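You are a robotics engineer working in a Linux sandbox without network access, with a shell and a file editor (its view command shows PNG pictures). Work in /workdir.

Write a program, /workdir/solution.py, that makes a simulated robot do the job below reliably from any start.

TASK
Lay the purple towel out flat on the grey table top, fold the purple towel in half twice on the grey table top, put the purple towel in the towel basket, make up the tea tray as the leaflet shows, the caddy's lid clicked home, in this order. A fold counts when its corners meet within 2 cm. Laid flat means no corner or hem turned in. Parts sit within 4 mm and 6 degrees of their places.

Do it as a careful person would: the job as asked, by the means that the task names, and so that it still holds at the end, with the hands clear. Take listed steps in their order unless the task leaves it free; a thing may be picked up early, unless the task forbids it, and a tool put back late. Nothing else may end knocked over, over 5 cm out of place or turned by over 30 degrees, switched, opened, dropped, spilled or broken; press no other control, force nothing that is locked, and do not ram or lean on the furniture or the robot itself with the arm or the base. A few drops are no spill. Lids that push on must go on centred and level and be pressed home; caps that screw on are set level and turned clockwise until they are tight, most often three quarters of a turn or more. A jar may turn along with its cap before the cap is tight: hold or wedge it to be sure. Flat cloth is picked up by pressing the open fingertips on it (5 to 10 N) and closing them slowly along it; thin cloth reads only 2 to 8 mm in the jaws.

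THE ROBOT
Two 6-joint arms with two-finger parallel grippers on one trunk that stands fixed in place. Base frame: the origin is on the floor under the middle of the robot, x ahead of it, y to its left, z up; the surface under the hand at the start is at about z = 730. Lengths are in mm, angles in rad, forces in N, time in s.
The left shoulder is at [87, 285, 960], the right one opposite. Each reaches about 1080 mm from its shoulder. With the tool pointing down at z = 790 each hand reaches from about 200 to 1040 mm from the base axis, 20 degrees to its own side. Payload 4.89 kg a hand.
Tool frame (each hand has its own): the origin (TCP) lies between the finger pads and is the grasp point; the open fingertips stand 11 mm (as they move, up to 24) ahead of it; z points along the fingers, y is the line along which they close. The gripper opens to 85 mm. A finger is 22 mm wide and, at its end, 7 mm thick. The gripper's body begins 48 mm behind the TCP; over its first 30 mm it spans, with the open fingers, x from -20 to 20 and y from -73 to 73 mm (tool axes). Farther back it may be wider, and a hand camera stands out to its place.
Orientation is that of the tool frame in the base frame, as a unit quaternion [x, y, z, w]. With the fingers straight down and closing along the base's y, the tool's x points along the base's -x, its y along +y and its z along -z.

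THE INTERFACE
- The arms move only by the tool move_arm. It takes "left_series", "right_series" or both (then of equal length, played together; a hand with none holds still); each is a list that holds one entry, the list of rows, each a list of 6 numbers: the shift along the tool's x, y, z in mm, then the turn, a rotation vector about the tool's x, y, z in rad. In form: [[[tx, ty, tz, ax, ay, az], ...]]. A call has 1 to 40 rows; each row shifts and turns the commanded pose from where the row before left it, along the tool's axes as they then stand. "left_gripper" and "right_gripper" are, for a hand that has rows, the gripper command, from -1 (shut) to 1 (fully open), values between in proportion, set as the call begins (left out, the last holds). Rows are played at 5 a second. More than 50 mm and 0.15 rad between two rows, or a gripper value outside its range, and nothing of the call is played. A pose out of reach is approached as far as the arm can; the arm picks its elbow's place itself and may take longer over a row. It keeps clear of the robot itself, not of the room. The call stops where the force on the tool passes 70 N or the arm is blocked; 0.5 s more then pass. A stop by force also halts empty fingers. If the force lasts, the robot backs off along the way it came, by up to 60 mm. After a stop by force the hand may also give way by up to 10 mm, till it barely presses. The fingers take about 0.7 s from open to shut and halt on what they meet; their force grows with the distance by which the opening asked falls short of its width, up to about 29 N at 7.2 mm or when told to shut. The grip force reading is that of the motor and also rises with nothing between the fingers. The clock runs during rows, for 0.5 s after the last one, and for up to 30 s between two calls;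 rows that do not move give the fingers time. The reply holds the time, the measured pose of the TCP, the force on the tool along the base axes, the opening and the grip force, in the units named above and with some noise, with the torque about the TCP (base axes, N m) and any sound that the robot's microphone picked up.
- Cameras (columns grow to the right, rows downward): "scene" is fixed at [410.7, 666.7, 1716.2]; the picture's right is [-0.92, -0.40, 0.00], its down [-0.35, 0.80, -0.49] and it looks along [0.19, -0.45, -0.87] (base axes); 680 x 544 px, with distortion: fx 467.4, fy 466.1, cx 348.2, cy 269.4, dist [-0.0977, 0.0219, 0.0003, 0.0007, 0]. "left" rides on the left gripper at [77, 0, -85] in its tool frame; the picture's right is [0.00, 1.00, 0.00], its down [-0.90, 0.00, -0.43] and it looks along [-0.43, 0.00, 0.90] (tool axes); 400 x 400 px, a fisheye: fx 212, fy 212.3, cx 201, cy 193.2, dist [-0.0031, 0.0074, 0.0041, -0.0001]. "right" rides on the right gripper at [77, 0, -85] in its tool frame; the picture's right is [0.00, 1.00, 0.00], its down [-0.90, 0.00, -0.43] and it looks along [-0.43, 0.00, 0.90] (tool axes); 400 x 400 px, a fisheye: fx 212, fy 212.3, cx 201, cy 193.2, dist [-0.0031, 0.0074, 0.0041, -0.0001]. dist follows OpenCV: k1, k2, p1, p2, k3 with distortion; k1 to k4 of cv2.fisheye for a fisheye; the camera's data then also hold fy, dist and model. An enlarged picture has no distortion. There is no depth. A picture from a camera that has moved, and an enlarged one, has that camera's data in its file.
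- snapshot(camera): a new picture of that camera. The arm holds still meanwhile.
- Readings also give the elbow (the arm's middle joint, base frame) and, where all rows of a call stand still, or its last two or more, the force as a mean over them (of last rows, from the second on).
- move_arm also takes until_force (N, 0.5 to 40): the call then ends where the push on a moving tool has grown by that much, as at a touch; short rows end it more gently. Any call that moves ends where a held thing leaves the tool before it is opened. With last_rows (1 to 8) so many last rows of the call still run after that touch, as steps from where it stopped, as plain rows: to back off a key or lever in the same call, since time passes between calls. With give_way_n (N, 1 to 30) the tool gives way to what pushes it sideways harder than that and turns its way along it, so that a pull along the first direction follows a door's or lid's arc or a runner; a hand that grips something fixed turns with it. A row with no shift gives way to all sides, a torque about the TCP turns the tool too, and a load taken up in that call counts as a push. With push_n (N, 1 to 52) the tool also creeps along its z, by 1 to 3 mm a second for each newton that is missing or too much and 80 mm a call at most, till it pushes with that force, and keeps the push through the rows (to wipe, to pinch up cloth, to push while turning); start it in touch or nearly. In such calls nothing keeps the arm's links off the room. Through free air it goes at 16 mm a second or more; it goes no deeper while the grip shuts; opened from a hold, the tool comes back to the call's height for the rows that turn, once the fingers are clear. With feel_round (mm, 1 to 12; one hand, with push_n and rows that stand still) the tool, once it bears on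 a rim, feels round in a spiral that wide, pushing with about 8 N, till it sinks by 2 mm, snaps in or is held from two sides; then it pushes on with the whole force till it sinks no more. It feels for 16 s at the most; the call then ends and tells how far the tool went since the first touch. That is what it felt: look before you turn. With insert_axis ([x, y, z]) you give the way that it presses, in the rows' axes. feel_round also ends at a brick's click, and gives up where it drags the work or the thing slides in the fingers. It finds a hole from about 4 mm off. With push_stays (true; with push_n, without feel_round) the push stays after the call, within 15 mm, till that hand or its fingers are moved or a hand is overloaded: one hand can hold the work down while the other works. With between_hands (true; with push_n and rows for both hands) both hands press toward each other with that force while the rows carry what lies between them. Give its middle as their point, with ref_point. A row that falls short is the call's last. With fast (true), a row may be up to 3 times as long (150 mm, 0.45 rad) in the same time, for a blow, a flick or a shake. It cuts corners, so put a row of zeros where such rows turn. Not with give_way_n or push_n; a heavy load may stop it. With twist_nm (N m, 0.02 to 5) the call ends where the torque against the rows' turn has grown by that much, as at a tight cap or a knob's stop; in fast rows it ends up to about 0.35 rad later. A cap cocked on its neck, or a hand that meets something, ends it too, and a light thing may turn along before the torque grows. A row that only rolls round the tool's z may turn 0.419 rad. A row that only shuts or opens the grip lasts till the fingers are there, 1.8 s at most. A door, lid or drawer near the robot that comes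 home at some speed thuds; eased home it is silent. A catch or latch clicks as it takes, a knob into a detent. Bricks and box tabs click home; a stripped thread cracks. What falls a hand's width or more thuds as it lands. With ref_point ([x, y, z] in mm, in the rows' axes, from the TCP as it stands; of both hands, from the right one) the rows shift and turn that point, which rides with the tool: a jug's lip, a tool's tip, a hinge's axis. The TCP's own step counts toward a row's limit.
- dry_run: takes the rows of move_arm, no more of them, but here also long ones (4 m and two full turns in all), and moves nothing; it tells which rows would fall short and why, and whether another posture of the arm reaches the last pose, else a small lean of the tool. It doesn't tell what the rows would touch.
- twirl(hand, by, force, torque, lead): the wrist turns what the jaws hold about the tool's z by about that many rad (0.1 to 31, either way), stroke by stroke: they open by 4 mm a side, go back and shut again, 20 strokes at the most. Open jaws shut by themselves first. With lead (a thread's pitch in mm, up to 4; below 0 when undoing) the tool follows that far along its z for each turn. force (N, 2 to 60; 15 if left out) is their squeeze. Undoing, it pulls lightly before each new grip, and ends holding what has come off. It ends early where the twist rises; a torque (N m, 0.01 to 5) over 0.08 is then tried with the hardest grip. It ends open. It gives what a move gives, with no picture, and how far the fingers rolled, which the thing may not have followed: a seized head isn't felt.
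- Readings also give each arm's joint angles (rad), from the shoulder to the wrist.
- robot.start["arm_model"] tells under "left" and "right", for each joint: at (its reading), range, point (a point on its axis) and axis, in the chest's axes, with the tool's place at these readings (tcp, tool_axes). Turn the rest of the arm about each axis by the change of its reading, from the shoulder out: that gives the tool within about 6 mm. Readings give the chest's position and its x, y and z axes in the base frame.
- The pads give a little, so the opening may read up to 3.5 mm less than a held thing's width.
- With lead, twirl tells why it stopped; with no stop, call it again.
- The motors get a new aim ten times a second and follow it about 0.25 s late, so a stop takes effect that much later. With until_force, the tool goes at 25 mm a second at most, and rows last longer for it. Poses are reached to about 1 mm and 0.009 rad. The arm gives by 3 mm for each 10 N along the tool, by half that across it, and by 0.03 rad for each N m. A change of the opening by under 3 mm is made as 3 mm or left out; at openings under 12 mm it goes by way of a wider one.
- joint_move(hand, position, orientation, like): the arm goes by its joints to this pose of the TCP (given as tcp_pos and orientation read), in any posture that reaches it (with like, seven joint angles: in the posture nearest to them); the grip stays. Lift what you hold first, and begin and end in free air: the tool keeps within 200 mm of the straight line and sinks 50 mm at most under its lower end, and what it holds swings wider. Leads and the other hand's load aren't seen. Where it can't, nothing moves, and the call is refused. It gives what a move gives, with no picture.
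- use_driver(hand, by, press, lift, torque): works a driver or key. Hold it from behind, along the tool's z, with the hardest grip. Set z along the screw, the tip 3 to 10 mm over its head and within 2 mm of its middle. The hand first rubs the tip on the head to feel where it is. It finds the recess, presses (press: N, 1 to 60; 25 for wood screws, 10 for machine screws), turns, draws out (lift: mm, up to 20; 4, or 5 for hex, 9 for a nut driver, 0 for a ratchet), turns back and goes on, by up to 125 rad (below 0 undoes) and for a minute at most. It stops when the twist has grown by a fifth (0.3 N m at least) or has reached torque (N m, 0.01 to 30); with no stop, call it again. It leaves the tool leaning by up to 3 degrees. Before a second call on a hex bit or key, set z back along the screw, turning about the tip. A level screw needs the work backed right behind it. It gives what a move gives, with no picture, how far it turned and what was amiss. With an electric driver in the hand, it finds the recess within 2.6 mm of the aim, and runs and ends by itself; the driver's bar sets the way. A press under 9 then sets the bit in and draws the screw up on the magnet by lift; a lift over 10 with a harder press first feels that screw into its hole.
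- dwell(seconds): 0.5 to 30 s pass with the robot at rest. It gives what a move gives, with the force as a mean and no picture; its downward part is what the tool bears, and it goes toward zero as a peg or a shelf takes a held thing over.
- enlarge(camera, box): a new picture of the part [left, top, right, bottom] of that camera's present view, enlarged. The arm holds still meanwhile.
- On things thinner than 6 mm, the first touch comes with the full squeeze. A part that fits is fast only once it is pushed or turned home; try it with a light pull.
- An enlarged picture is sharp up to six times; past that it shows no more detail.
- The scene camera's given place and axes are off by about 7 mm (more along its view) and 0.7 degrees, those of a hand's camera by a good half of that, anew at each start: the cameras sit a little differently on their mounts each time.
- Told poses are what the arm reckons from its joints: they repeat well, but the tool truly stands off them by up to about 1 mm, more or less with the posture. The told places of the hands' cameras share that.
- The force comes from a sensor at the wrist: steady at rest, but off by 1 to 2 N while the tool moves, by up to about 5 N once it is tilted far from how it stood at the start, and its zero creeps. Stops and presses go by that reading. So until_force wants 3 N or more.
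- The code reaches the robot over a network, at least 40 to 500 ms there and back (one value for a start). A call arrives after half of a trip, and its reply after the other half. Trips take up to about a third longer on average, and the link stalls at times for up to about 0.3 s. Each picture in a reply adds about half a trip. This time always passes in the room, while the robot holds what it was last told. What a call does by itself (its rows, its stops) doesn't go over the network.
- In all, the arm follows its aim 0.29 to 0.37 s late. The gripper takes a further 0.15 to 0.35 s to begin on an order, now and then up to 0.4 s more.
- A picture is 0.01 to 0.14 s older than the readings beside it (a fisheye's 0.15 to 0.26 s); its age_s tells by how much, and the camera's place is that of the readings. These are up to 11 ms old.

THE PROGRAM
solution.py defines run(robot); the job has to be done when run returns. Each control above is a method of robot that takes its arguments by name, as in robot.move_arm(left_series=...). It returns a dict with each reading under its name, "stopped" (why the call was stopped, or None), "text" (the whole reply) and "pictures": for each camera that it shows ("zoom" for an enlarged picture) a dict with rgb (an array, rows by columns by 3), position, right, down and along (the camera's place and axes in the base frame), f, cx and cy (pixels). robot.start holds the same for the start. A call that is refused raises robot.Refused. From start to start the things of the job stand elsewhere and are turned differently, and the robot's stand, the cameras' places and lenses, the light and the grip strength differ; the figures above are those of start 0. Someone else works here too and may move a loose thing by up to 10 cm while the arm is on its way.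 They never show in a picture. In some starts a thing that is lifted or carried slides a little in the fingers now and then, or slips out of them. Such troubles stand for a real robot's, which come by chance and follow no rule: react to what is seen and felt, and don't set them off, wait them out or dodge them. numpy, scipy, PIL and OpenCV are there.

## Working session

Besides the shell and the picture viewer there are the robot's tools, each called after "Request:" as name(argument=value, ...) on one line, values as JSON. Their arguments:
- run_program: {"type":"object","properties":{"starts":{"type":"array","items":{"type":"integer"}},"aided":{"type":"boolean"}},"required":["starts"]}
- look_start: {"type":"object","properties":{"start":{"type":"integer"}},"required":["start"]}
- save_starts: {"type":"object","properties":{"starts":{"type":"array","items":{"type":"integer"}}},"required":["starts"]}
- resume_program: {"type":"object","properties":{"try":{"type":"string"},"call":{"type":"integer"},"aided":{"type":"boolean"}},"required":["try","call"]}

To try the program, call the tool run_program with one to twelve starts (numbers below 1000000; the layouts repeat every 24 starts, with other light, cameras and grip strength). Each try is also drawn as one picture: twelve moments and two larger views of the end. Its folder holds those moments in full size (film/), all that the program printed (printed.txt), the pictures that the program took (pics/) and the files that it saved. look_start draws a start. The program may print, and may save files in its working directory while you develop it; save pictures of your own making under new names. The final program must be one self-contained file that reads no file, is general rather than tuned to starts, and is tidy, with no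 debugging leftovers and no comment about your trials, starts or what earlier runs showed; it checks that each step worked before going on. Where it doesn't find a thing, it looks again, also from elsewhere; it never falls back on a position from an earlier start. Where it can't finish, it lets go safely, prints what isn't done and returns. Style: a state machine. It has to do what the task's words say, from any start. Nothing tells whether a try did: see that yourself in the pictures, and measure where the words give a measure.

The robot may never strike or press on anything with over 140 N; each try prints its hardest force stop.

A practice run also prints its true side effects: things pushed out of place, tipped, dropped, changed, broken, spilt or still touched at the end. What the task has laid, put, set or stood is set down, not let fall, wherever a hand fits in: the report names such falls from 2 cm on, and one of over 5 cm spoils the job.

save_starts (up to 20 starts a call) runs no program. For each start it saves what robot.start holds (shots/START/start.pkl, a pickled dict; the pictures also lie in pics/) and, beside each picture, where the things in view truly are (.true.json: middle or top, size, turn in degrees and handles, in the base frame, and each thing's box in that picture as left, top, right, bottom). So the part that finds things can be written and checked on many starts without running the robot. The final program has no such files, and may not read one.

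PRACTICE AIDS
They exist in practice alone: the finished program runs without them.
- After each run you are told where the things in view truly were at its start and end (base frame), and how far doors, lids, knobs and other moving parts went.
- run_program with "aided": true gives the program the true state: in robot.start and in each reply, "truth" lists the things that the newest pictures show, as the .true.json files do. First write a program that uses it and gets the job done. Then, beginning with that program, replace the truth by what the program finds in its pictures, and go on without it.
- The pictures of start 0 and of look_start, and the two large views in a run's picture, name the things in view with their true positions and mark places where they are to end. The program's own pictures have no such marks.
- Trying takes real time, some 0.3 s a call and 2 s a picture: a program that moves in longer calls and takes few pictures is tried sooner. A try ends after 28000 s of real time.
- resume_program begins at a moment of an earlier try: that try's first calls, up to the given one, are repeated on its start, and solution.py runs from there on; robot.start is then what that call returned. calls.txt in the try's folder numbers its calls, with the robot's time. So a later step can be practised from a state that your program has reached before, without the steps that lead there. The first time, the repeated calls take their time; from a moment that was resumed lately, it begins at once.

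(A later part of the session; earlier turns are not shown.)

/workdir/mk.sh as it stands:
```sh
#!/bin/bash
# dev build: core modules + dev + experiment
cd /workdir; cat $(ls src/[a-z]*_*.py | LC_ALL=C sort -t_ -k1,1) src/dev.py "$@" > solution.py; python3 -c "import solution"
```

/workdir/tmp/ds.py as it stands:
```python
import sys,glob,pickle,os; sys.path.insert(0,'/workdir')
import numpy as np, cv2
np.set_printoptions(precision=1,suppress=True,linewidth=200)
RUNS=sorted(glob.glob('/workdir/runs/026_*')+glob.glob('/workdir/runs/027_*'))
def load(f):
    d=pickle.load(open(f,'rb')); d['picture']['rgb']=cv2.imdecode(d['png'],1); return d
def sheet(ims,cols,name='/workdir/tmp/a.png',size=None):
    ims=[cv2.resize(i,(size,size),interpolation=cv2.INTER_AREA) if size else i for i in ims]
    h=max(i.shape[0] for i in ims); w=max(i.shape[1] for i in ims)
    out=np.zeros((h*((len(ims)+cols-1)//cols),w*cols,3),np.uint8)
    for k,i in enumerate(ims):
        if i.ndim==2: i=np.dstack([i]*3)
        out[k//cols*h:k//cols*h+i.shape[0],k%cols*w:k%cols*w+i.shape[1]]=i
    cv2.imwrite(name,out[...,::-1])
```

```bash
cd /workdir && cat src/b_rig.py src/c_survey.py
```

```text
# -------------------------------------------------------------------- robot

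class Arm:
    """What one arm can reach without changing its posture."""

    ROLL_LIMIT = 166.0

    def __init__(self, side, start):
        model = start["arm_model"][side]
        point, axis = np.array(model["point"]), np.array(model["axis"])
        across = axis[1]

        def in_plane(vector):
            return np.linalg.norm(vector - across * (vector @ across))

        self.base = point[0] + start["chest position"]
        self.offset = (point[5] - point[0]) @ across
        self.span = in_plane(point[3] - point[1]) + in_plane(point[4] - point[3])
        self.wrist_link = abs((point[6] - point[5]) @ axis[5])
        self.hand_length = abs((model["tcp"] - point[5]) @ axis[6])
        self.right_limit = -520.0

    def posture(self, pose):
        """The forearm's far end, the normal of the arm's plane and the wrist's roll."""
        axes = tool_axes(pose)
        wrist = pose[:3] - self.hand_length * axes[:, 2] - self.base
        sine = np.clip(self.offset / np.hypot(*wrist[:2]), -1, 1)
        across = at_height(heading(bearing(wrist) - np.degrees(np.arcsin(sine)) + 90), 0.0)
        outward = unit(np.cross(axes[:, 2], across))
        roll = np.degrees(np.arctan2(-axes[:, 1] @ outward, -axes[:, 0] @ outward))
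        return wrist - self.wrist_link * outward - self.offset * across, across, roll

    def reaches(self, pose, spare=10.0):
        forearm, across, roll = self.posture(pose)
        return bool(178 < np.linalg.norm(forearm) < self.span - spare
                    and abs(roll) < self.ROLL_LIMIT
                    and abs(tool_axes(pose)[:, 2] @ across) < 0.85
                    and self.base[1] + forearm[1] > self.right_limit)

    def within(self, pose):
        """The pose, drawn in toward the shoulder as far as the arm is too short for it."""
        inward = at_height(unit(self.base[:2] - pose[:2]), 0.0)
        while np.linalg.norm(self.posture(pose)[0]) > self.span - 6 and distance(pose, self.base) > 400:
            pose = shifted(pose, inward * 3)
        return pose

    def unwound(self, pose):
        """The same pose, its yaw counted the way the wrist gets there."""
        _, across, roll = self.posture(pose)
        natural = bearing(across) - 90 + roll
        pose = np.array(pose, float)
        pose[3] = natural + wrap(pose[3] - natural)
        return pose


class Rig:
    """Moves, grips and pictures, in poses of the base frame."""

    SAFE_Z = 885.0
    VIEW_BIAS = 5.0

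    def __init__(self, robot):
        self.robot = robot
        self.reading = robot.start
        self.snaps = 0
        self.arms = {side: Arm(side, robot.start) for side in SIDES}
        self.lenses = {side: robot.start["pictures"][side] for side in SIDES}
        self.mounts = {side: np.zeros(6) for side in SIDES}
        self.greys = {side: None for side in SIDES}
        self.rest_poses = {"left": np.array([370.0, 520, 1020, 0, 0, 0]),
                           "right": np.array([370.0, -380, 1020, 0, 0, 0])}
        self.camera_axes = {side: tool_axes(self.pose(side)).T @ View(self.lenses[side]).axes
                            for side in SIDES}
        # Rows start from the commanded pose, which the measured one misses by a little.
        self.aims = {side: self.pose(side) for side in SIDES}

    def pose(self, side):
        axes = Rotation.from_quat(self.reading[side + "_orientation"]).as_matrix()
        return self.arms[side].unwound(pose_from(self.reading[side + "_tcp_pos"], axes))

    def width(self, side):
        return self.reading[side + "_grip_width"]

    def squeeze(self, side):
        return self.reading[side + "_grip_force"]

    def force(self, side):
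        return np.array(self.reading[side + "_contact_force"])

    def move(self, paths, speed=220.0, grip=None, wait=0, **options):
        """Lead each hand through its poses, in step. True if a touch ended the move."""
        paths = {side: [self.arms[side].within(pose) for pose in poses] for side, poses in paths.items()}
        for _ in range(2):
            if self._play(paths, speed, grip, wait, options):
                return True
            paths = {side: poses[-1:] for side, poses in paths.items()
                     if poses and np.linalg.norm(self.pose(side)[:3] - poses[-1][:3]) > 20}
            if not paths or "push_n" in options:
                return False
            NOTE("ASTRAY", {side: (self.pose(side), poses[-1]) for side, poses in paths.items()})
        raise Trouble(f"the {min(paths)} hand fell short of its goal")

    def _play(self, paths, speed, grip, wait, options):
        tracks = {side: [self.aims[side]] for side in paths}
        for goals in zip(*paths.values()):
            legs = {side: self.arms[side].unwound(goal) - tracks[side][-1]
                    for side, goal in zip(paths, goals)}
            count = max(max(np.linalg.norm(leg[:3]) * 5 / speed,
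                            (abs(leg[3]) + np.linalg.norm(leg[4:])) / 8, 1)
                        for leg in legs.values())
            count = int(np.ceil(count))
            for side, leg in legs.items():
                origin = tracks[side][-1]
                tracks[side] += [origin + leg * (i + 1) / count for i in range(count)]
        series = {side: self._rows(track) + [[0.0] * 6] * wait for side, track in tracks.items()}
        for first in range(0, len(next(iter(series.values()))), 40):
            call = dict(options)
            for side, rows in series.items():
                call[side + "_series"] = [rows[first:first + 40]]
                if grip is not None:
                    call[side + "_gripper"] = float(np.clip(2 * grip / FULL_OPEN - 1, -1, 1))
            self.reading = self.robot.move_arm(**call)
            self.snaps += "heard: snap" in self.reading["text"]
            stopped = self.reading["stopped"]
            for side, track in tracks.items():
                aim, pose = track[min(first + 40, len(track) - 1)], self.pose(side)
                astray = np.linalg.norm(pose - aim) > 4 or stopped or "push_n" in options
                self.aims[side] = pose if astray else aim
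            if stopped and ("feel_round" in options and "it sank" in stopped
                            or "until_force" in options and "as was asked" in stopped):
                return True
            if stopped:
                raise (Slip if "left the tool" in stopped else Trouble)(stopped)
        return False

    @staticmethod
    def _rows(track):
        rows = []
        for here, there in zip(track, track[1:]):
            axes = tool_axes(here)
            turn = Rotation.from_matrix(axes.T @ tool_axes(there)).as_rotvec()
            rows.append([float(v) for v in (*(axes.T @ (there[:3] - here[:3])), *turn)])
        return rows

    def go(self, side, *poses, **options):
        return self.move({side: list(poses)}, **options)

    def grip(self, sides, width, wait=3, **options):
        self.move({side: [] for side in sides}, grip=width, wait=wait, **options)

    def travel(self, goals, **options):
        """Take empty hands to poses, passing over everything on the table."""
        paths = {}
        for side, goal in goals.items():
            here = self.pose(side)
            paths[side] = [with_height(here, max(here[2], self.SAFE_Z)),
                           with_height(goal, max(goal[2], self.SAFE_Z)), goal]
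        self.move(paths, **options)

    def rest(self, *sides):
        away = {side: self.rest_poses[side] for side in sides
                if np.linalg.norm(self.pose(side)[:3] - self.rest_poses[side][:3]) > 30}
        if away:
            self.travel(away)

    def withdraw(self):
        """Ease the fingers of a low hand open and draw it out upward."""
        for side in SIDES:
            pose = self.pose(side)
            if pose[2] < self.SAFE_Z - 5:
                self.grip([side], self.width(side) + 12)
                pose = backed_off(pose, 25)
                self.go(side, pose, with_height(pose, self.SAFE_Z + 25), speed=100)

    def make_way(self, side, *poses):
        """Send the other hand to its rest if it is near where this one is going."""
        other = self.pose(OTHER[side])
        sign = 1 if side == "left" else -1
        if min(sign * (pose[1] - other[1]) for pose in (self.pose(side), *poses)) < 420:
            self.rest(OTHER[side])

    def view_pose(self, side, target, height, offset=(0.0, 0.0)):
        """A pose whose camera looks on a point from as nearly above as the arm allows."""
        arm = self.arms[side]
        inward = np.sign(self.rest_poses[side][1] * 0.5 - target[1])
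        steps = [(back, aside) for back in range(0, 440, 30) for aside in range(0, 330, 40)]
        for back, aside in sorted(steps, key=lambda step: np.hypot(*step)):
            aside *= inward
            camera = np.array([target[0] - back + offset[0], target[1] + aside + offset[1],
                               TABLE_Z + height])
            lean, roll = np.degrees(np.arctan2(target[:2] - camera[:2], height))
            pose = np.array([*camera, 0, lean - self.VIEW_BIAS, roll / 2])
            pose = shifted(pose, -tool_axes(pose) @ CAMERA_ON_TOOL)
            if arm.reaches(pose):
                return pose
        raise Trouble("no place to look from")

    def picture(self, side, target, radius):
        """An enlarged picture of what lies within a radius of a point."""
        pose = self.pose(side)
        axes = tool_axes(pose)
        lens = View(self.lenses[side])
        lens.position, lens.axes = pose[:3] + axes @ CAMERA_ON_TOOL, axes @ self.camera_axes[side]
        middle = lens.project(target)
        size = lens.rgb.shape[0]
        half = lens.focal[0] * np.arctan(radius / np.linalg.norm(target - lens.position))
        half = int(np.clip(half, size / 12, size / 3))
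        left, top = (int(v) for v in np.clip(middle - half, 0, size - 2 * half))
        reply = self.robot.enlarge(camera=side, box=[left, top, left + 2 * half, top + 2 * half])
        return self.view(side, reply["pictures"]["zoom"])

    def view(self, side, picture):
        return View(picture, self.mounts[side], self.greys[side])

    def nearer(self, point):
        return min(SIDES, key=lambda side: distance(self.arms[side].base, point))

    def look(self, side, target, radius, height, offset=(0.0, 0.0)):
        target = at_height(target, TABLE_Z + 15)
        pose = self.view_pose(side, target, height, offset)
        self.make_way(side, pose)
        self.travel({side: pose}, grip=FULL_OPEN, wait=2)
        return self.picture(side, target, radius)


# -------------------------------------------------------------------- survey

class Surveyor:
    """Finds the table and the things on it with the hands' cameras."""

    ROUND_KINDS = ("cup", "caddy", "outer lid", "teapot lid", "strainer", "inner lid")

    def __init__(self, rig, world):
        self.rig, self.world = rig, world
        self.calibrated = set()

    def find_table(self):
        """Learn the table's grey and find its front and left edges; the rest follows from its size."""
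        for side, y in (("right", -180), ("left", 320)):
            self.rig.greys[side] = None
            self.rig.greys[side] = self.rig.look(side, np.array([760, y]), 190, 420).grey
        for target in ((540, 660), (540, 520), (540, 800), (640, 660), (440, 660)):
            view = self.rig.look("left", np.array(target), 230, 430)
            across = ticks(230, 1.0)
            front = self._edge(view, [line((x, target[1] - 200, TABLE_Z), (x, target[1] - 90, TABLE_Z), 20)
                                      for x in target[0] + across], np.array([1, 0, 0]))
            if front is None:
                continue
            left = self._edge(view, [line((front[0] + 20, y, TABLE_Z), (front[0] + 150, y, TABLE_Z), 20)
                                     for y in target[1] + across], np.array([0, -1, 0]))
            if left is not None:
                self.world.front, self.world.left = front[0] + TABLE_MARGIN, left[1] - TABLE_MARGIN
                self.world.right = left[1] - TABLE_LENGTH + TABLE_MARGIN
                self.rig.arms["right"].right_limit = self.world.right + 30
                return
        raise Trouble("the table's corner was not found")

    @staticmethod
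    def _edge(view, lines, inward):
        lines = np.array(lines)
        bare = [view.share("plain", lines + inward * depth) * view.share("no dark", lines + inward * depth)
                for depth in (4, 9, -4, -9)]
        scores = view.edge_strength(lines, inward, 1.5).mean(-1) * (np.mean(bare[:2], 0) - np.mean(bare[2:], 0))
        return lines[scores.argmax(), 0] if scores.max() > 0.15 else None

    def sweep(self, nudge):
        """Pictures of the whole table, as (hand, picture, target)."""
        world, shots = self.world, []
        for column, y in enumerate(np.linspace(world.left - 140, world.right + 140, 5)):
            side = "left" if y > 0 else "right"
            for depth in (130, 400)[::1 if column % 2 == 0 else -1]:
                target = np.array([world.front + depth, y, TABLE_Z])
                view = self.rig.look(side, target, 215, 420 - abs(nudge), (0, nudge))
                shots.append((side, view.picture, target))
        return shots

    def find_leaflet(self, shots):
        """The middle and turn of the standing leaflet's foot: a long, bright edge at the back."""
        world, found = self.world, []
        views = [self.rig.view(side, picture) for side, picture, _ in shots]
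        grid = at_height(np.stack(np.meshgrid(ticks(110, 2), ticks(600, 6), indexing="ij"), -1), TABLE_Z)
        for yaw in ticks(10, 1):
            points = turned(grid, yaw) + [world.front + 510, (world.left + world.right) / 2, 0]
            edges = sum(view.edge_strength(points, turned((1, 0, 0), yaw), 3, True) for view in views)
            edges = edges / np.maximum(sum(view.shows(points) for view in views), 1)
            scores = cv2.blur(edges, (int(LEAFLET_WIDTH / 6), 1), borderType=cv2.BORDER_CONSTANT)
            found.append((scores.max(), *points.reshape(-1, 3)[scores.argmax()], yaw))
        score, *place = max(found)
        NOTE("leaflet", score, np.array(place))
        return np.array(place) if score > 0.2 else None

    def candidates(self, shots, kinds, z=TABLE_Z):
        """Every likely sighting on the table as (score, kind, place), best first."""
        world, found = self.world, []
        for side, picture, target in shots:
            view = self.rig.view(side, picture)
            for kind in kinds:
                for place, score in spot(view, kind, at_height(target, z), 250, 2):
                    if 0 < place[0] - world.front < 570 and world.right < place[1] < world.left:
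                        found.append((score, kind, place))
        return sorted(found, key=lambda sighting: -sighting[0])

    def calibrate(self, side, sightings):
        """Learn how a camera sits on its hand by seeing one part from several sides."""
        arm = self.rig.arms[side]
        stations = [(0, 0, 0, 875), (90, 40, -60, 875), (150, 20, 50, 875), (-90, 0, 0, 875), (-60, 30, 0, 1040)]

        def poses(place):
            found = []
            for yaw, x, y, z in stations:
                choices = (np.array([*(place[:2] + turned((x + dx, y + dy), yaw)), z, yaw, 0, 0])
                           for dx, dy in ((0, 0), (0, 70), (0, -70), (70, 0), (70, 70), (70, -70)))
                found += [pose for pose in choices if arm.reaches(pose)][:1]
            return found

        ranked = sorted((sighting for sighting in sightings if sighting[0] > 0.45),
                        key=lambda sighting: -len(poses(sighting[2])))
        for _, kind, place in ranked[:3]:
            seen = []
            for pose in poses(place):
                self.rig.make_way(side, pose)
                self.rig.travel({side: pose}, wait=3)
                middle = place[:3] + UP * SHAPES[kind].outline[0, :, 2].mean()
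                view = View(self.rig.picture(side, middle, 60).picture)
                fitted, score, depth = view.fit(SHAPES[kind], place, 20, depth_span=12)
                if score > 0.25:
                    point = at_height(fitted, middle[2])
                    seen.append((view, point + unit(point - view.position) * depth))
            if len(seen) >= 3:
                mount, misfit = self._solve_mount(seen, middle[2])
                if misfit < 3:
                    self.rig.mounts[side] = mount
                    self.calibrated.add(side)
                    return
        raise Trouble(f"the {side} camera could not be calibrated")

    @staticmethod
    def _solve_mount(seen, z):
        def misfits(unknowns):
            mount, point = unknowns[:6], at_height(unknowns[6:], z)
            parts = [mount[:3] / 4.0, mount[3:] / 0.45]
            for view, sighted in seen:
                measured = (sighted - view.position) @ view.axes
                expected = ((point - view.position) @ view.axes - mount[:3]) @ rotation(np.radians(mount[3:]))
                far = np.linalg.norm(expected)
                parts += [(unit(measured) * far - expected) / 0.4, [(np.linalg.norm(measured) / far - 1) / 0.012]]
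            return np.concatenate(parts)

        result = least_squares(misfits, [0] * 6 + list(seen[0][1][:2]), loss="soft_l1")
        return result.x[:6], np.abs(result.fun[6:]).max()

    def survey(self):
        """Find the tray, the basket, the towel and all loose parts. Gives the kinds not found."""
        world, shots = self.world, []
        if world.front is None:
            self.find_table()
        for nudge in (0, 90):
            shots += self.sweep(nudge)
            for side in set(SIDES) - self.calibrated:
                self.calibrate(side, self.candidates(shots, self.ROUND_KINDS))
            missing = self._read(shots)
            if not missing:
                break
        if {"leaflet", "tray", "basket"} & set(missing):
            raise Trouble("not found: " + ", ".join(missing))
        return missing

    def _read(self, shots):
        world = self.world
        world.leaflet = self.find_leaflet(shots)
        if world.leaflet is None:
            return ["leaflet"]
        trays = self.candidates(shots, ["tray"])
        baskets = self.candidates(shots, ["basket"]) or self.candidates(shots, ["full basket"])
        NOTE("trays", [round(t[0], 2) for t in trays], "baskets", [round(t[0], 2) for t in baskets])
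        if not (trays and baskets):
            return ["basket" if trays else "tray"]
        tray = trays[0][2]
        if world.top_parts():
            # With its rings covered, the tray looks the same either way round.
            tray[3] = world.tray[3] + wrap(tray[3] - world.tray[3], 180)
        world.set_tray(tray)
        world.basket = baskets[0][2]
        outlines = [towel_outline(self.rig.view(side, picture), target, TABLE_Z + 8, world.tray)[0]
                    for side, picture, target in shots]
        world.towel = max((outline for outline in outlines if outline is not None), key=area, default=None)
        world.parts = [part for part in world.parts if part.step is not None]
        wanted = [step.kind for step in LEAFLET if not world.seated(step)]
        for z, on_tray in ((TABLE_Z, False), (TABLE_Z + TRAY_FLOOR, True)):
            for score, kind, place in self.candidates(shots, set(wanted), z):
                if (kind in wanted and score > (0.5 if on_tray else 0.36)
                        and (box_gap(place, world.tray, world.tray[3], TRAY_HALF) < 0) == on_tray
                        and all(distance(place, part.place) > 36 for part in world.parts)):
                    world.parts.append(Part(kind, place))
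                    wanted.remove(kind)
        return wanted + ["towel"] * (world.towel is None)

    def measure(self, kind, place):
        """The exact place of the tray or the basket, from a close look."""
        view = self.rig.look(self.rig.nearer(place), place, 170, 310)
        found = confirm(view, kind, place, 12, 3)
        if found is None:
            raise Trouble(f"the {kind} is not where it was")
        return found

    def measure_tray(self):
        self.world.set_tray(self.measure("tray rim", self.world.tray))

    def check_seat(self, part):
        """See that a part which nothing covers sits in its place; if not, it counts as loose again."""
        rig, world, seat = self.rig, self.world, part.place
        view = rig.picture(rig.nearer(world.tray), seat[:3] + UP * 25, 115 if part.kind == "teapot" else 70)
        found = confirm(view, part.kind, seat, 8, 8 * (part.kind == "sweet"))
        KEEP_PART(view, part, seat, found)
        if found is None:
            world.parts.remove(part)
            raise Trouble(f"the {part.kind} is not in its place")
        if part.kind == "teapot":
            found[3] = teapot_yaw(view, found) or found[3]
        askew = abs(wrap(found[3] - seat[3]))
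        NOTE("check", part.kind, found[:2] - seat[:2], askew)
        if distance(found, seat) > 3.7 or askew > 5:
            part.place, part.step = found, None
            raise Replan(f"the {part.kind} sits too far off its place")
```

```bash
cd /workdir && cat src/d_plan.py src/e_parts.py; nproc
```

```text
# ------------------------------------------------------------------ planning

LIFT = 115.0
PEEK = 55.0
UNROUND = ("teapot", "sweet")


@dataclass
class Grasp:
    """A way to hold a part: the tool's pose with the part at the origin."""

    pose: np.ndarray
    steady: bool
    cost: float = 0.0

    def at(self, place):
        return carried(self.pose, np.zeros(4), place)


@dataclass
class Move:
    part: Part
    side: str
    grasp: Grasp
    target: np.ndarray


def grasps(kind):
    """All ways to hold a kind of part. Only steady ones are exact enough for the tray."""
    build, found = BUILDS[kind], []
    if kind == "teapot":
        # It is wider than the jaws: they pinch its sloping shoulder, best opposite to the handle.
        for direction, flip in product((-135, *range(-50, 150, 15)), (1, -1)):
            tip = at_height(heading(direction) * 34, build.tip_z)
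            found.append(Grasp(tip_pose(tip, build.width, direction - 90 * flip, 0, 28 * flip), True,
                               15 * abs(heading(direction + 5)[0])))
        return found
    yaws = (0, 180, 20, -20, 160, 200, 35, -35, 145, 215) if kind == "sweet" else range(0, 360, 15)
    for yaw, lean in product(yaws, (0, 15, -15, 25, -25, 35, -35, 45, -45)):
        # The low corner of a leaning fingertip takes the place of its middle.
        sine = np.sin(np.radians(lean))
        tip = at_height(heading(yaw) * 6 * np.sign(lean), build.tip_z + 11 * abs(sine))
        askew = abs(wrap(yaw, 180)) if kind == "sweet" else 0
        for offset in ((-22, 0) if kind == "sweet" and not askew else (0,)):
            steady = not lean and (kind != "sweet" or offset < 0)
            found.append(Grasp(tip_pose(tip + [offset, 0, 0], build.width, yaw, lean), steady,
                               abs(lean) + 1.5 * askew + 5 * (offset < 0)))
    return found


def peeking(pose, length):
    """The pose moved on until the camera, rather than the held part, is over the same spot."""
    return shifted(pose, at_height(heading(pose[3]) * length, 0.0))


def openings(kind):
    """How wide the jaws open to take a part and to let go of it."""
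    width = BUILDS[kind].width
    taking, leaving = {"teapot": (20, 14), "sweet": (36, 7)}.get(kind, (22, 11))
    return min(width + taking, FULL_OPEN), width + leaving


class Planner:
    """Chooses the hand, the grasp and the spot for moving a part."""

    def __init__(self, rig, world):
        self.rig, self.world = rig, world

    def _cost(self, side, pose, width, discs, picking):
        """What a pose costs, or None if it is out of reach or too tight."""
        arm = self.rig.arms[side]
        above = [shifted(pose, UP * LIFT)] + [backed_off(pose, LIFT)] * picking
        if not all(arm.reaches(each) for each in (pose, *above)):
            return None
        approach = (0, 25, 60) if picking and pose[4:].any() else (0,)
        gap = min(self.world.clearance(discs, backed_off(pose, back), width) for back in approach)
        return None if gap < 3 + 2 * picking else 0.08 * abs(arm.posture(pose)[2]) - 1.5 * min(gap, 18)

    def picks(self, part, place, discs, steady_only):
        """The ways to take a part from a place as (cost, hand, grasp), cheapest first."""
        found = []
        for side, grasp in product(SIDES, grasps(part.kind)):
            if grasp.steady or not steady_only:
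                cost = self._cost(side, grasp.at(place), openings(part.kind)[0], discs, True)
                if cost is not None:
                    found.append((cost + grasp.cost, side, grasp))
        return sorted(found, key=lambda pick: pick[0])

    def _best_move(self, part, picks, target, discs, peek=0.0):
        """The cheapest pick that can put the part on a target and reach beyond it; round parts may turn."""
        round_part = part.kind not in UNROUND
        moves, tried = [], set()
        for pick_cost, side, grasp in picks:
            if round_part and (side, grasp.pose[4]) in tried:
                continue
            tried.add((side, grasp.pose[4]))
            for yaw in np.arange(0, 360, 10) if round_part else [target[3]]:
                place = np.array([*target[:3], yaw])
                pose = grasp.at(place)
                cost = self._cost(side, pose, openings(part.kind)[1], discs, False)
                if cost is not None and self.rig.arms[side].reaches(peeking(shifted(pose, UP * LIFT), peek)):
                    turn = abs(wrap(yaw - part.place[3]))
                    moves.append((pick_cost + cost + 0.02 * turn, Move(part, side, grasp, place)))
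            if moves and (round_part or len(moves) > 3):
                break
        return min(moves, key=lambda move: move[0], default=(0, None))[1]

    def to_seat(self, part, seat, start=None):
        discs = self.world.discs(without=part)
        picks = self.picks(part, part.place if start is None else start, discs, True)
        return self._best_move(part, picks, seat, discs, PEEK)

    def to_spot(self, part, keep_out=None, seat=None):
        """A move to bare table, outside a region; if a seat is given, to where it is one move away."""
        world = self.world
        discs = world.discs(without=part)
        picks = self.picks(part, part.place, discs, False)
        grid = np.mgrid[world.front:world.front + 500:20, world.right:world.left:20]
        spots = grid.reshape(2, -1).T
        radius = {"teapot": 92, "sweet": 42}.get(part.kind, 30)
        room = world.room(discs, spots) - radius
        usable = room > (12 if part.kind == "teapot" else 30)
        if keep_out is not None:
            usable &= keep_out(spots) > radius
        tray_arm = self.rig.arms[self.rig.nearer(world.tray)]
        stretch = np.linalg.norm(spots - tray_arm.base[:2], axis=1)
        costs = (np.linalg.norm(spots - part.place[:2], axis=1) * 0.3 - 2 * np.minimum(room, 48)
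                 + 250 * (stretch > 880) + np.maximum(stretch - 780, 0))
        turns = sorted(range(-180, 180, 20), key=abs) if part.kind in UNROUND else [0]
        reach = {side: self.rig.arms[side].base[:2] for _, side, _ in picks}
        tried = []
        for spot_ in spots[usable][np.argsort(costs[usable])]:
            if (all(distance(spot_, base) > 1050 for base in reach.values())
                    or any(distance(spot_, other) < 35 for other in tried)):
                continue
            tried.append(spot_)
            for turn in turns:
                target = np.array([*spot_, TABLE_Z, part.place[3] + turn])
                move = self._best_move(part, picks[:40], target, discs)
                if move and (seat is None or self.to_seat(part, seat, move.target)):
                    return move
            if len(tried) > 80:
                break
        return None


# --------------------------------------------------------------------- parts

class Mover:
    """Takes parts from one place to another."""

    def __init__(self, rig, world):
        self.rig, self.world = rig, world
        self.holding = None

    def locate(self, move):
        """Take a part's exact place from a picture made on the way to it."""
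        rig, part, side = self.rig, move.part, move.side
        hover = backed_off(move.grasp.at(part.place), LIFT)
        rig.make_way(side, hover)
        rig.travel({side: hover}, grip=openings(part.kind)[0], wait=3)
        view = rig.picture(side, part.place[:3] + UP * 25, 110 if part.kind == "teapot" else 70)
        sightings = spot(view, part.kind, part.place, 16)
        found = sightings[0][0] if sightings else confirm(view, part.kind, part.place)
        if found is None:
            KEEP_FAIL(view, part.kind, part.place)
            raise Trouble(f"the {part.kind} is not where it was")
        if part.kind not in UNROUND:
            found[3] = part.place[3]
        turn, part.place = abs(wrap(found[3] - part.place[3])), found
        if turn > 12:
            raise Replan(f"the {part.kind} is turned otherwise than was thought")

    def pick(self, move):
        rig, part, side = self.rig, move.part, move.side
        build = BUILDS[part.kind]
        for _ in range(2):
            self.locate(move)
            pose = move.grasp.at(part.place)
            rig.go(side, backed_off(pose, 55), wait=2)
            still = confirm(rig.picture(side, part.place[:3] + UP * 25, 70), part.kind, part.place, 6)
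            if still is not None and distance(still, part.place) < 3:
                break
            NOTE("SECOND LOOK", part.kind, None if still is None else still[:2] - part.place[:2])
        if rig.go(side, pose, until_force=6):
            rig.go(side, backed_off(rig.pose(side), 50))
            raise Trouble(f"the fingers met something on the way to the {part.kind}")
        # The fingers centre the part between them; in the other directions it stays as they meet it.
        miss, closing = rig.pose(side)[:3] - pose[:3], tool_axes(pose)[:, 1]
        pose = shifted(pose, miss - closing * (miss @ closing))
        rig.grip([side], 0, wait=5)
        if not (build.fills(rig.width(side)) or part.kind == "sweet" and 20 < rig.width(side) < 32):
            raise Trouble(f"the {part.kind} is not properly between the fingers")
        move.grasp = Grasp(carried(pose, part.place, np.zeros(4)), move.grasp.steady)
        self.holding = move
        rig.go(side, shifted(pose, UP * 20), speed=60)
        if part.kind == "sweet" and distance(part.place, self.world.seat(LEAFLET[-1])) < 15:
            rig.go(side, self.beside_handle(shifted(pose, UP * 20)), speed=60)
        self.check_hold()

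    def check_hold(self):
        move = self.holding
        if not BUILDS[move.part.kind].fills(self.rig.width(move.side)) or self.rig.squeeze(move.side) < 8:
            raise Slip(f"the {move.part.kind} has slid in the fingers")

    def beside_handle(self, pose):
        """The teapot's handle overhangs the sweet's place; this pose is next to that and clear of it."""
        return shifted(pose, turned((0, -20, 0), self.world.tray[3]))

    def passing_height(self, move, pose, discs):
        """The least height of the tool at which hand and part clear what is under a pose."""
        place = carried(np.zeros(6), move.grasp.pose, pose)[:4]
        part = Part(move.part.kind, place).discs()
        part[:, 3] = place[2]
        hull = pose[:3] + gripper_points(BUILDS[move.part.kind].width) @ tool_axes(pose).T
        own = np.concatenate([part, np.insert(hull, 2, 0, axis=1)])
        apart = np.linalg.norm(own[:, None, :2] - discs[:, :2], axis=-1) - own[:, None, 2] - discs[:, 2]
        rises = (discs[:, 3] + 15 - own[:, None, 3])[apart < 20]
        return pose[2] + rises.max(initial=TABLE_Z + 20 - place[2])

    def way(self, move, goal):
        """A way for the held part to a pose, round what is on the table or closely over it."""
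        world, arm = self.world, self.rig.arms[move.side]
        start, goal = self.rig.pose(move.side), arm.unwound(goal)
        discs, length = world.discs(without=move.part), distance(start, goal)
        aside = np.array([*turned(unit(goal[:2] - start[:2]), 90), 0, 0, 0, 0])
        ways = []
        for bulge in ticks(min(length / 2, 240), 60):
            shares = np.linspace(0, 1, int((length + abs(bulge) + abs(goal[3] - start[3])) / 25) + 2)
            poses = start + np.outer(shares, goal - start) + np.outer(np.sin(np.pi * shares) * bulge, aside)
            heights = np.array([self.passing_height(move, pose, discs) for pose in poses])
            heights[-1] = max(heights[-1], goal[2])
            along = np.cumsum(np.linalg.norm(np.diff(poses[:, :2], axis=0, prepend=poses[:1, :2]), axis=1))
            poses[:, 2] = (heights - np.maximum(np.abs(along[:, None] - along) - 12, 0)).max(1)
            inside = poses[1:-1, :3]
            if abs(bulge) < 1 or (all(map(arm.reaches, poses[1:-1])) and (world.border_gap(inside) > 90).all()):
                ways.append((np.maximum(poses[:, 2] - move.grasp.pose[2] - TABLE_Z - 15, 0).sum(), list(poses)))
        return min(ways, key=lambda way: way[0])[1]

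    def above(self, move, place):
        """The pose in which the part hangs over a place."""
        pose = move.grasp.at(place)
        clear = self.passing_height(move, pose, self.world.discs(without=move.part))
        return with_height(pose, max(clear, pose[2] + 45, move.grasp.pose[2] + TABLE_Z + 60))

    def carry(self, move):
        """Bring the part to where the camera sees past it onto its target."""
        pose = self.above(move, move.target)
        peek = next((each for each in (peeking(pose, PEEK), peeking(pose, PEEK / 2))
                     if not pose[4] and self.rig.arms[move.side].reaches(each)), pose)
        way = self.way(move, peek)
        NOTE("way", [int(p[2] - move.grasp.pose[2] - TABLE_Z) for p in way])
        self.rig.make_way(move.side, *way)
        self.rig.go(move.side, *way, speed=150, wait=3)
        self.check_hold()

    def touch_down(self, side, pose, start=22.0):
        """Lower a part from above a pose until it touches. Gives how far above the pose that was."""
        rig = self.rig
        rig.go(side, shifted(pose, UP * start), speed=120)
        heights = [*np.arange(start - 4, 8, -4), *np.arange(7.5, -12, -1.5)]
        if not rig.go(side, *[shifted(pose, UP * height) for height in heights], until_force=4):
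            raise Trouble("the part found nothing to stand on")
        return rig.pose(side)[2] - pose[2]

    def tip_in(self, side, pose, foot):
        """Put the far edge of the teapot's foot into its ring first, so that the ring guides it."""
        rig, far = self.rig, at_height(unit(foot[:2] - pose[:2]), 0.0)
        edge = foot + far * 28
        turn = rotation(np.cross(UP, far) * np.radians(7))
        tipped = pose_from(edge + turn @ (pose[:3] - edge), turn @ tool_axes(pose))
        early = self.touch_down(side, shifted(tipped, -far * 3), 24)
        lift = UP * (early + 0.8)
        rig.go(side, shifted(tipped, far + lift), shifted(pose, far + lift), speed=10)
        NOTE("tipped", early, rig.force(side))
        if not rig.go(side, shifted(pose, far * 0.3 + lift), shifted(pose, far * 0.3 - UP * 8), speed=7, until_force=4):
            raise Trouble("the part found nothing to stand on")
        return rig.pose(side)[2] - pose[2]

    def lower_into(self, move, step, place, start):
        """Lower the held part into its socket. On the rim, try aside, first where the rim pushes it."""
        rig, side = self.rig, move.side
        pose, unloaded = move.grasp.at(place), rig.force(side)
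        if step.kind == "teapot":
            early = self.tip_in(side, pose, place[:3])
        else:
            early = self.touch_down(side, pose, start)
        NOTE("seated", step.kind, early)
        if early < step.slack or early > step.rim + 2.5:
            return early < step.slack

        def sinks():
            rig.grip([side], 0, wait=6, push_n=5)
            NOTE("pecked", turned(rig.pose(side)[:3] - pose[:3], -pose[3]), turned(rig.force(side) - unloaded, -pose[3]))
            return rig.pose(side)[2] - pose[2] < step.slack

        if sinks():
            return True
        pushed = bearing(rig.force(side) - unloaded)
        for angle in pushed + np.array([0, 60, -60, 180, 120, -120]):
            over = with_height(pose, pose[2] + step.rim + 1.5)
            rig.go(side, with_height(rig.pose(side), over[2]), shifted(over, at_height(heading(angle) * 2.2, 0.0)), speed=30)
            if sinks():
                return True
        return False

    def release(self, move, place):
        rig, side = self.rig, move.side
        rig.grip([side], openings(move.part.kind)[1], wait=4)
        self.holding = None
        move.part.place = np.array(place)
        pose = rig.pose(side)
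        clear = backed_off(pose, 30) if move.part.kind == "teapot" else shifted(pose, UP * 30)
        rig.go(side, clear, speed=80)
        rig.go(side, with_height(clear, rig.SAFE_Z))

    def park(self, move):
        """Set a part on a bare spot of the table."""
        rig, side = self.rig, move.side
        self.pick(move)
        self.carry(move)
        view = rig.picture(side, move.target[:3], 80)
        if view.share("plain", move.target[:3] + ring(0, 34, 0, 60)) < 0.6:
            raise Trouble("the spot for a part is no longer free")
        self.set_down(move, move.target)

    def set_down(self, move, place, start=22.0):
        pose = move.grasp.at(place)
        self.rig.go(move.side, with_height(pose, self.rig.pose(move.side)[2]))
        NOTE("set down", move.part.kind, self.touch_down(move.side, pose, start))
        self.release(move, place)

    def put_back(self):
        """Set a part that is still held back where it came from; it may hang lower than it did."""
        rig, move = self.rig, self.holding
        if move and rig.width(move.side) > 1.5:
            if distance(rig.pose(move.side), move.grasp.at(move.part.place)) > 5:
                way = self.way(move, self.above(move, move.part.place))
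                rig.go(move.side, *[shifted(pose, UP * 20) for pose in way], speed=120)
            self.set_down(move, move.part.place, min(45, rig.pose(move.side)[2] - move.grasp.at(move.part.place)[2]))
        self.holding = None

    def seat(self, move, step):
        """Set a part into its place on the tray."""
        rig, side = self.rig, move.side
        self.pick(move)
        self.carry(move)
        socket = np.array([*move.target[:2], TABLE_Z + step.socket_z, self.world.tray[3]])
        view = rig.picture(side, socket[:3] + UP * SHAPES[step.socket].outline[0, :, 2].mean(), 65)
        socket = confirm(view, step.socket, socket, 5)
        if socket is None:
            raise Trouble(f"the place for the {step.kind} is not where it was")
        NOTE("socket", step.socket, socket[:2] - move.target[:2])
        place = np.array([*socket[:2], *move.target[2:]])
        pose, snaps = move.grasp.at(place), rig.snaps
        way_in = [with_height(pose, rig.pose(side)[2])]
        if step.kind == "sweet":
            beside = self.beside_handle(shifted(pose, UP * 17))
            way_in = [with_height(beside, rig.pose(side)[2]), beside, shifted(pose, UP * 17)]
        rig.go(side, way_in[0], wait=3)
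        if way_in[1:] and rig.go(side, *way_in[1:], until_force=4):
            raise Trouble("the sweet met something on its way under the handle")
        if not self.lower_into(move, step, place, {"strainer": 42, "sweet": 17}.get(step.kind, 24)):
            rig.go(side, *way_in[::-1], speed=60)
            self.put_back()
            raise Replan(f"the {step.kind} does not go into its place")
        if step.kind == "outer lid":
            self.press_home(side, snaps)
            NOTE("pressed", rig.pose(side)[2] - pose[2], rig.snaps - snaps)
        self.release(move, place)

    def press_home(self, side, snaps):
        """Press the held lid down until the microphone has heard more than so many snaps."""
        for options in ({"push_n": 25}, {"push_n": 32, "feel_round": 3}):
            self.rig.grip([side], 0, wait=6, **options)
            if self.rig.snaps > snaps:
                return
        raise Trouble("the caddy's lid did not click")

    def slide_tray(self, shift):
        """Pull the empty tray sideways by its wall."""
        rig, world = self.rig, self.world
        side = rig.nearer(world.tray)
        quarter = max(range(4), key=lambda each: heading(world.tray[3] + 90 * each)[1] * shift)
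        outward = world.tray[3] + 90 * quarter
        wall = at_height(world.tray[:2] + heading(outward) * (TRAY_HALF[quarter % 2] - 2), TABLE_Z + 13.5)
        pose = tip_pose(wall, 4, wrap(outward - 90, 180))
        rig.make_way(side, pose)
        rig.travel({side: shifted(pose, UP * 40)}, grip=22)
        if rig.go(side, pose, until_force=6):
            raise Trouble("the fingers met something on the way to the tray's wall")
        rig.grip([side], 0, wait=5)
        if not 1 < rig.width(side) < 9:
            raise Trouble("the tray's wall is not between the fingers")
        rig.go(side, shifted(pose, (0, shift, 1)), speed=50)
        rig.grip([side], 22)
        rig.go(side, shifted(rig.pose(side), UP * 40))
        world.set_tray(world.tray + [0, shift, 0, 0])


2
```

```bash
cd /workdir && cat tmp/fs.py; python3 tmp/fs.py '048_*'; cat tmp/tw.py; cat res.sh
```

```text
"""corner statistics per stage, in the pad's frame"""
import re,glob,sys,numpy as np
np.set_printoptions(precision=0,suppress=True,linewidth=200)
def turned(p,a): c,s=np.cos(np.radians(a)),np.sin(np.radians(a)); return p@np.array([[c,s],[-s,c]])
def ang(v): return np.degrees(np.arctan2(v[1],v[0]))
rows={}
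for d in sorted(sum((glob.glob('/workdir/runs/'+p) for p in sys.argv[1:]),[])):
    L=open(d+'/log.txt').read().split('\n'); state=None; order=None; sil=None
    for l in L:
        if l.startswith('==='): state=l.split()[1]
        m=re.match(r'  \* tidy\? \d (\[\[.*?\]\])',l)
        if m: sil=np.array(eval(m[1]))
        m=re.match(r'TOWEL folds (\d) (\w+) spread \d+ (\[\[.*?\]\])',l)
        if not m: continue
        k=np.array(eval(m[3]),float); f=int(m[1])
        if f==0:
            if m[2]=='ok':
                order=[np.argmax(k[:,:2]@v) for v in ((-1,1),(-1,-1),(1,-1),(1,1))]; k0=k[order]; rot=ang(k0[0]-k0[1])-90
                print(d[-11:],'flat rot %.0f'%rot,'sides',np.linalg.norm(k0-np.roll(k0,-1,0),axis=1))
            continue
        if order is None: continue
        k=k[order]
        if f==1:
            r=[turned(k[3,:2]-k[0,:2],-rot),turned(k[2,:2]-k[1,:2],-rot)]
            print('     ',state,m[2],'FL-NL',r[0],'FR-NR',r[1],'max %.0f'%max(map(np.linalg.norm,r))); rows.setdefault(state,[]).append(np.ravel(r))
        else:
            if sil is not None:
                c=min(sil,key=lambda p:np.linalg.norm(p-k[:,:2].mean(0))); a=ang(sil.mean(0)-c)+45
            r=turned(k[[3,2,1],:2]-k[0,:2],-a); sp=max(np.linalg.norm(p[:2]-q[:2]) for p in k for q in k)
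            print('     ',state,m[2],'FL',r[0],'FR',r[1],'NR',r[2],'spread %.0f'%sp,'z',k[[0,3,2,1],2]-730); rows.setdefault(state,[]).append(np.ravel(r))
for s,r in rows.items(): print(s,len(r),'mean',np.mean(r,0),'sd',np.std(r,0))
048_start81 flat rot -4 sides [317. 313. 298. 315.]
      fold_first ok FL-NL [7. 8.] FR-NR [-5. 11.] max 12
      fold_second ok FL [9. 9.] FR [-3.  6.] NR [ 0. -6.] spread 17 z [ 3.  7. 13. 32.]
      turn_pad ok FL [9. 9.] FR [-4.  6.] NR [-1. -6.] spread 17 z [ 3.  7. 13. 31.]
      stow ok FL [ 2. 12.] FR [-7. 14.] NR [-8.  6.] spread 15 z [ 7.  9. 16. 30.]
048_start83 flat rot 7 sides [317. 301. 291. 312.]
      fold_first ok FL-NL [0. 4.] FR-NR [-11.  11.] max 16
      fold_second ok FL [-0.  7.] FR [-4.  9.] NR [ 6. -6.] spread 18 z [ 3.  7. 13. 27.]
      turn_pad ok FL [1. 6.] FR [-4.  7.] NR [ 5. -7.] spread 16 z [ 3.  7. 12. 27.]
      stow ok FL [-6. 13.] FR [-10.  16.] NR [-4.  6.] spread 19 z [ 7.  9. 14. 33.]
048_start84 flat rot -1 sides [318. 297. 310. 313.]
      fold_first ok FL-NL [3. 5.] FR-NR [-9.  7.] max 11
      fold_second ok FL [4. 6.] FR [-7. 10.] NR [-1. -9.] spread 20 z [ 3.  7. 13. 33.]
      turn_pad ok FL [3. 6.] FR [-8. 10.] NR [-2. -9.] spread 20 z [ 3.  7. 13. 33.]
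      stow ok FL [-3. 13.] FR [-14.  19.] NR [-13.   6.] spread 24 z [ 7. 10. 16. 31.]
048_start86 flat rot -4 sides [318. 313. 301. 312.]
      fold_first ok FL-NL [5. 7.] FR-NR [-20.  13.] max 24
      fold_second ok FL [4. 8.] FR [-10.  10.] NR [ 9. -3.] spread 23 z [ 3.  7. 12. 33.]
      turn_pad ok FL [3. 7.] FR [-11.   9.] NR [ 9. -6.] spread 25 z [ 3.  7. 12. 32.]
      stow ok FL [-2. 17.] FR [-17.  21.] NR [-2. 11.] spread 27 z [ 7.  9. 12. 31.]
048_start87 flat rot 3 sides [317. 303. 304. 311.]
      fold_first ok FL-NL [3. 6.] FR-NR [-12.  11.] max 16
      fold_second ok FL [3. 6.] FR [-4.  9.] NR [ 3. -7.] spread 17 z [ 3.  6. 13. 34.]
      turn_pad ok FL [3. 6.] FR [-4.  8.] NR [ 1. -8.] spread 17 z [ 3.  7. 13. 33.]
      stow ok FL [-1. 11.] FR [-3. 14.] NR [-3.  2.] spread 14 z [ 7. 10. 18. 32.]
048_start89 flat rot -3 sides [318. 310. 313. 313.]
      fold_first ok FL-NL [13. 13.] FR-NR [-11.  16.] max 20
      fold_second ok FL [14. 14.] FR [-1.  4.] NR [ 6. -2.] spread 20 z [ 3.  7. 14. 32.]
      turn_pad ok FL [14. 14.] FR [-2.  3.] NR [ 6. -4.] spread 20 z [ 3.  7. 14. 31.]
      stow ok FL [ 7. 20.] FR [-11.  12.] NR [-7.  6.] spread 21 z [ 7.  8. 17. 31.]
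048_start90 flat rot 0 sides [313. 313. 313. 313.]
      fold_first ok FL-NL [ 1. 12.] FR-NR [-8. 11.] max 14
      fold_second ok FL [ 1. 12.] FR [-9. 12.] NR [-3.  1.] spread 15 z [ 3.  7. 14. 31.]
      turn_pad ok FL [ 1. 12.] FR [-7. 12.] NR [-2.  1.] spread 14 z [ 3.  7. 14. 31.]
      stow ok FL [-7. 23.] FR [-13.  27.] NR [-15.  20.] spread 30 z [ 7.  8. 12. 29.]
048_start91 flat rot -0 sides [317. 312. 304. 313.]
      fold_first BAD FL-NL [ 7. 11.] FR-NR [-10.  15.] max 18
048_start92 flat rot 0 sides [317. 311. 305. 314.]
      fold_first ok FL-NL [2. 5.] FR-NR [-8.  9.] max 12
      fold_second ok FL [2. 4.] FR [-4. 18.] NR [-2. -3.] spread 21 z [ 3.  7. 11. 29.]
      turn_pad ok FL [2. 4.] FR [-4. 18.] NR [-2. -3.] spread 21 z [ 3.  7. 10. 29.]
      stow BAD FL [-2. 15.] FR [-2. 34.] NR [-5. 19.] spread 34 z [10. 11. 11. 32.]
fold_first 9 mean [  5.   8. -10.  12.] sd [4. 3. 4. 3.]
fold_second 8 mean [ 5.  8. -5. 10.  2. -4.] sd [4. 3. 3. 4. 4. 3.]
turn_pad 8 mean [ 4.  8. -5.  9.  2. -5.] sd [4. 3. 3. 4. 4. 3.]
stow 8 mean [ -1.  16. -10.  19.  -7.   9.] sd [4. 4. 5. 7. 4. 6.]
from ds import *
from solution import *
def plan(f,size=300,half=200,z=740):
    d=load(f); v=View(d['picture']); v.position,v.axes=d['position'],d['axes']; o=d['outline']; c=(o.min(0)+o.max(0))/2
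    a=np.linspace(half,-half,size); P=at_height(np.stack(np.meshgrid(a,a,indexing='ij'),-1)+c,float(z))
    return np.clip(v.sample(v.rgb,P)*150/np.exp(d['grey'][1]),0,255).astype(np.uint8)
if __name__=='__main__':
    first,size=int(sys.argv[1]),int(sys.argv[2]); rs=sys.argv[3:]; out=[]; n=max(len(glob.glob(r+'/towel*.pkl')) for r in rs); idx=range(first,n+1)
    for r in rs:
        for i in idx:
            f=f'{r}/towel{i}.pkl'; im=plan(f,size) if os.path.exists(f) else np.zeros((size,size,3),np.uint8)
            cv2.putText(im,r.split('start')[-1]+':'+str(i),(2,12),0,0.4,(0,0,0)); out.append(im)
    per=max(1,1500//(size*len(idx))); sheet(out,len(idx)*min(per,len(rs)))
#!/bin/bash
# res.sh RUN CALL exp.py : dev build with the saved state of that call embedded
cd /workdir; python3 - "$1" "$2" <<'PY' > tmp/state.py
import sys,pickle,base64
s=pickle.load(open('/workdir/shots/0/start.pkl','rb'))
print('SAVED=pickle.loads(__import__("base64").b64decode(%r))'%base64.b64encode(open(f'/workdir/runs/{sys.argv[1]}/state{sys.argv[2]}.pkl','rb').read()))
print('MODEL=pickle.loads(__import__("base64").b64decode(%r))'%base64.b64encode(pickle.dumps(s['arm_model'])))
print('CALL0=',sys.argv[2])
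PY
./mk.sh tmp/state.py "${@:3}"
```

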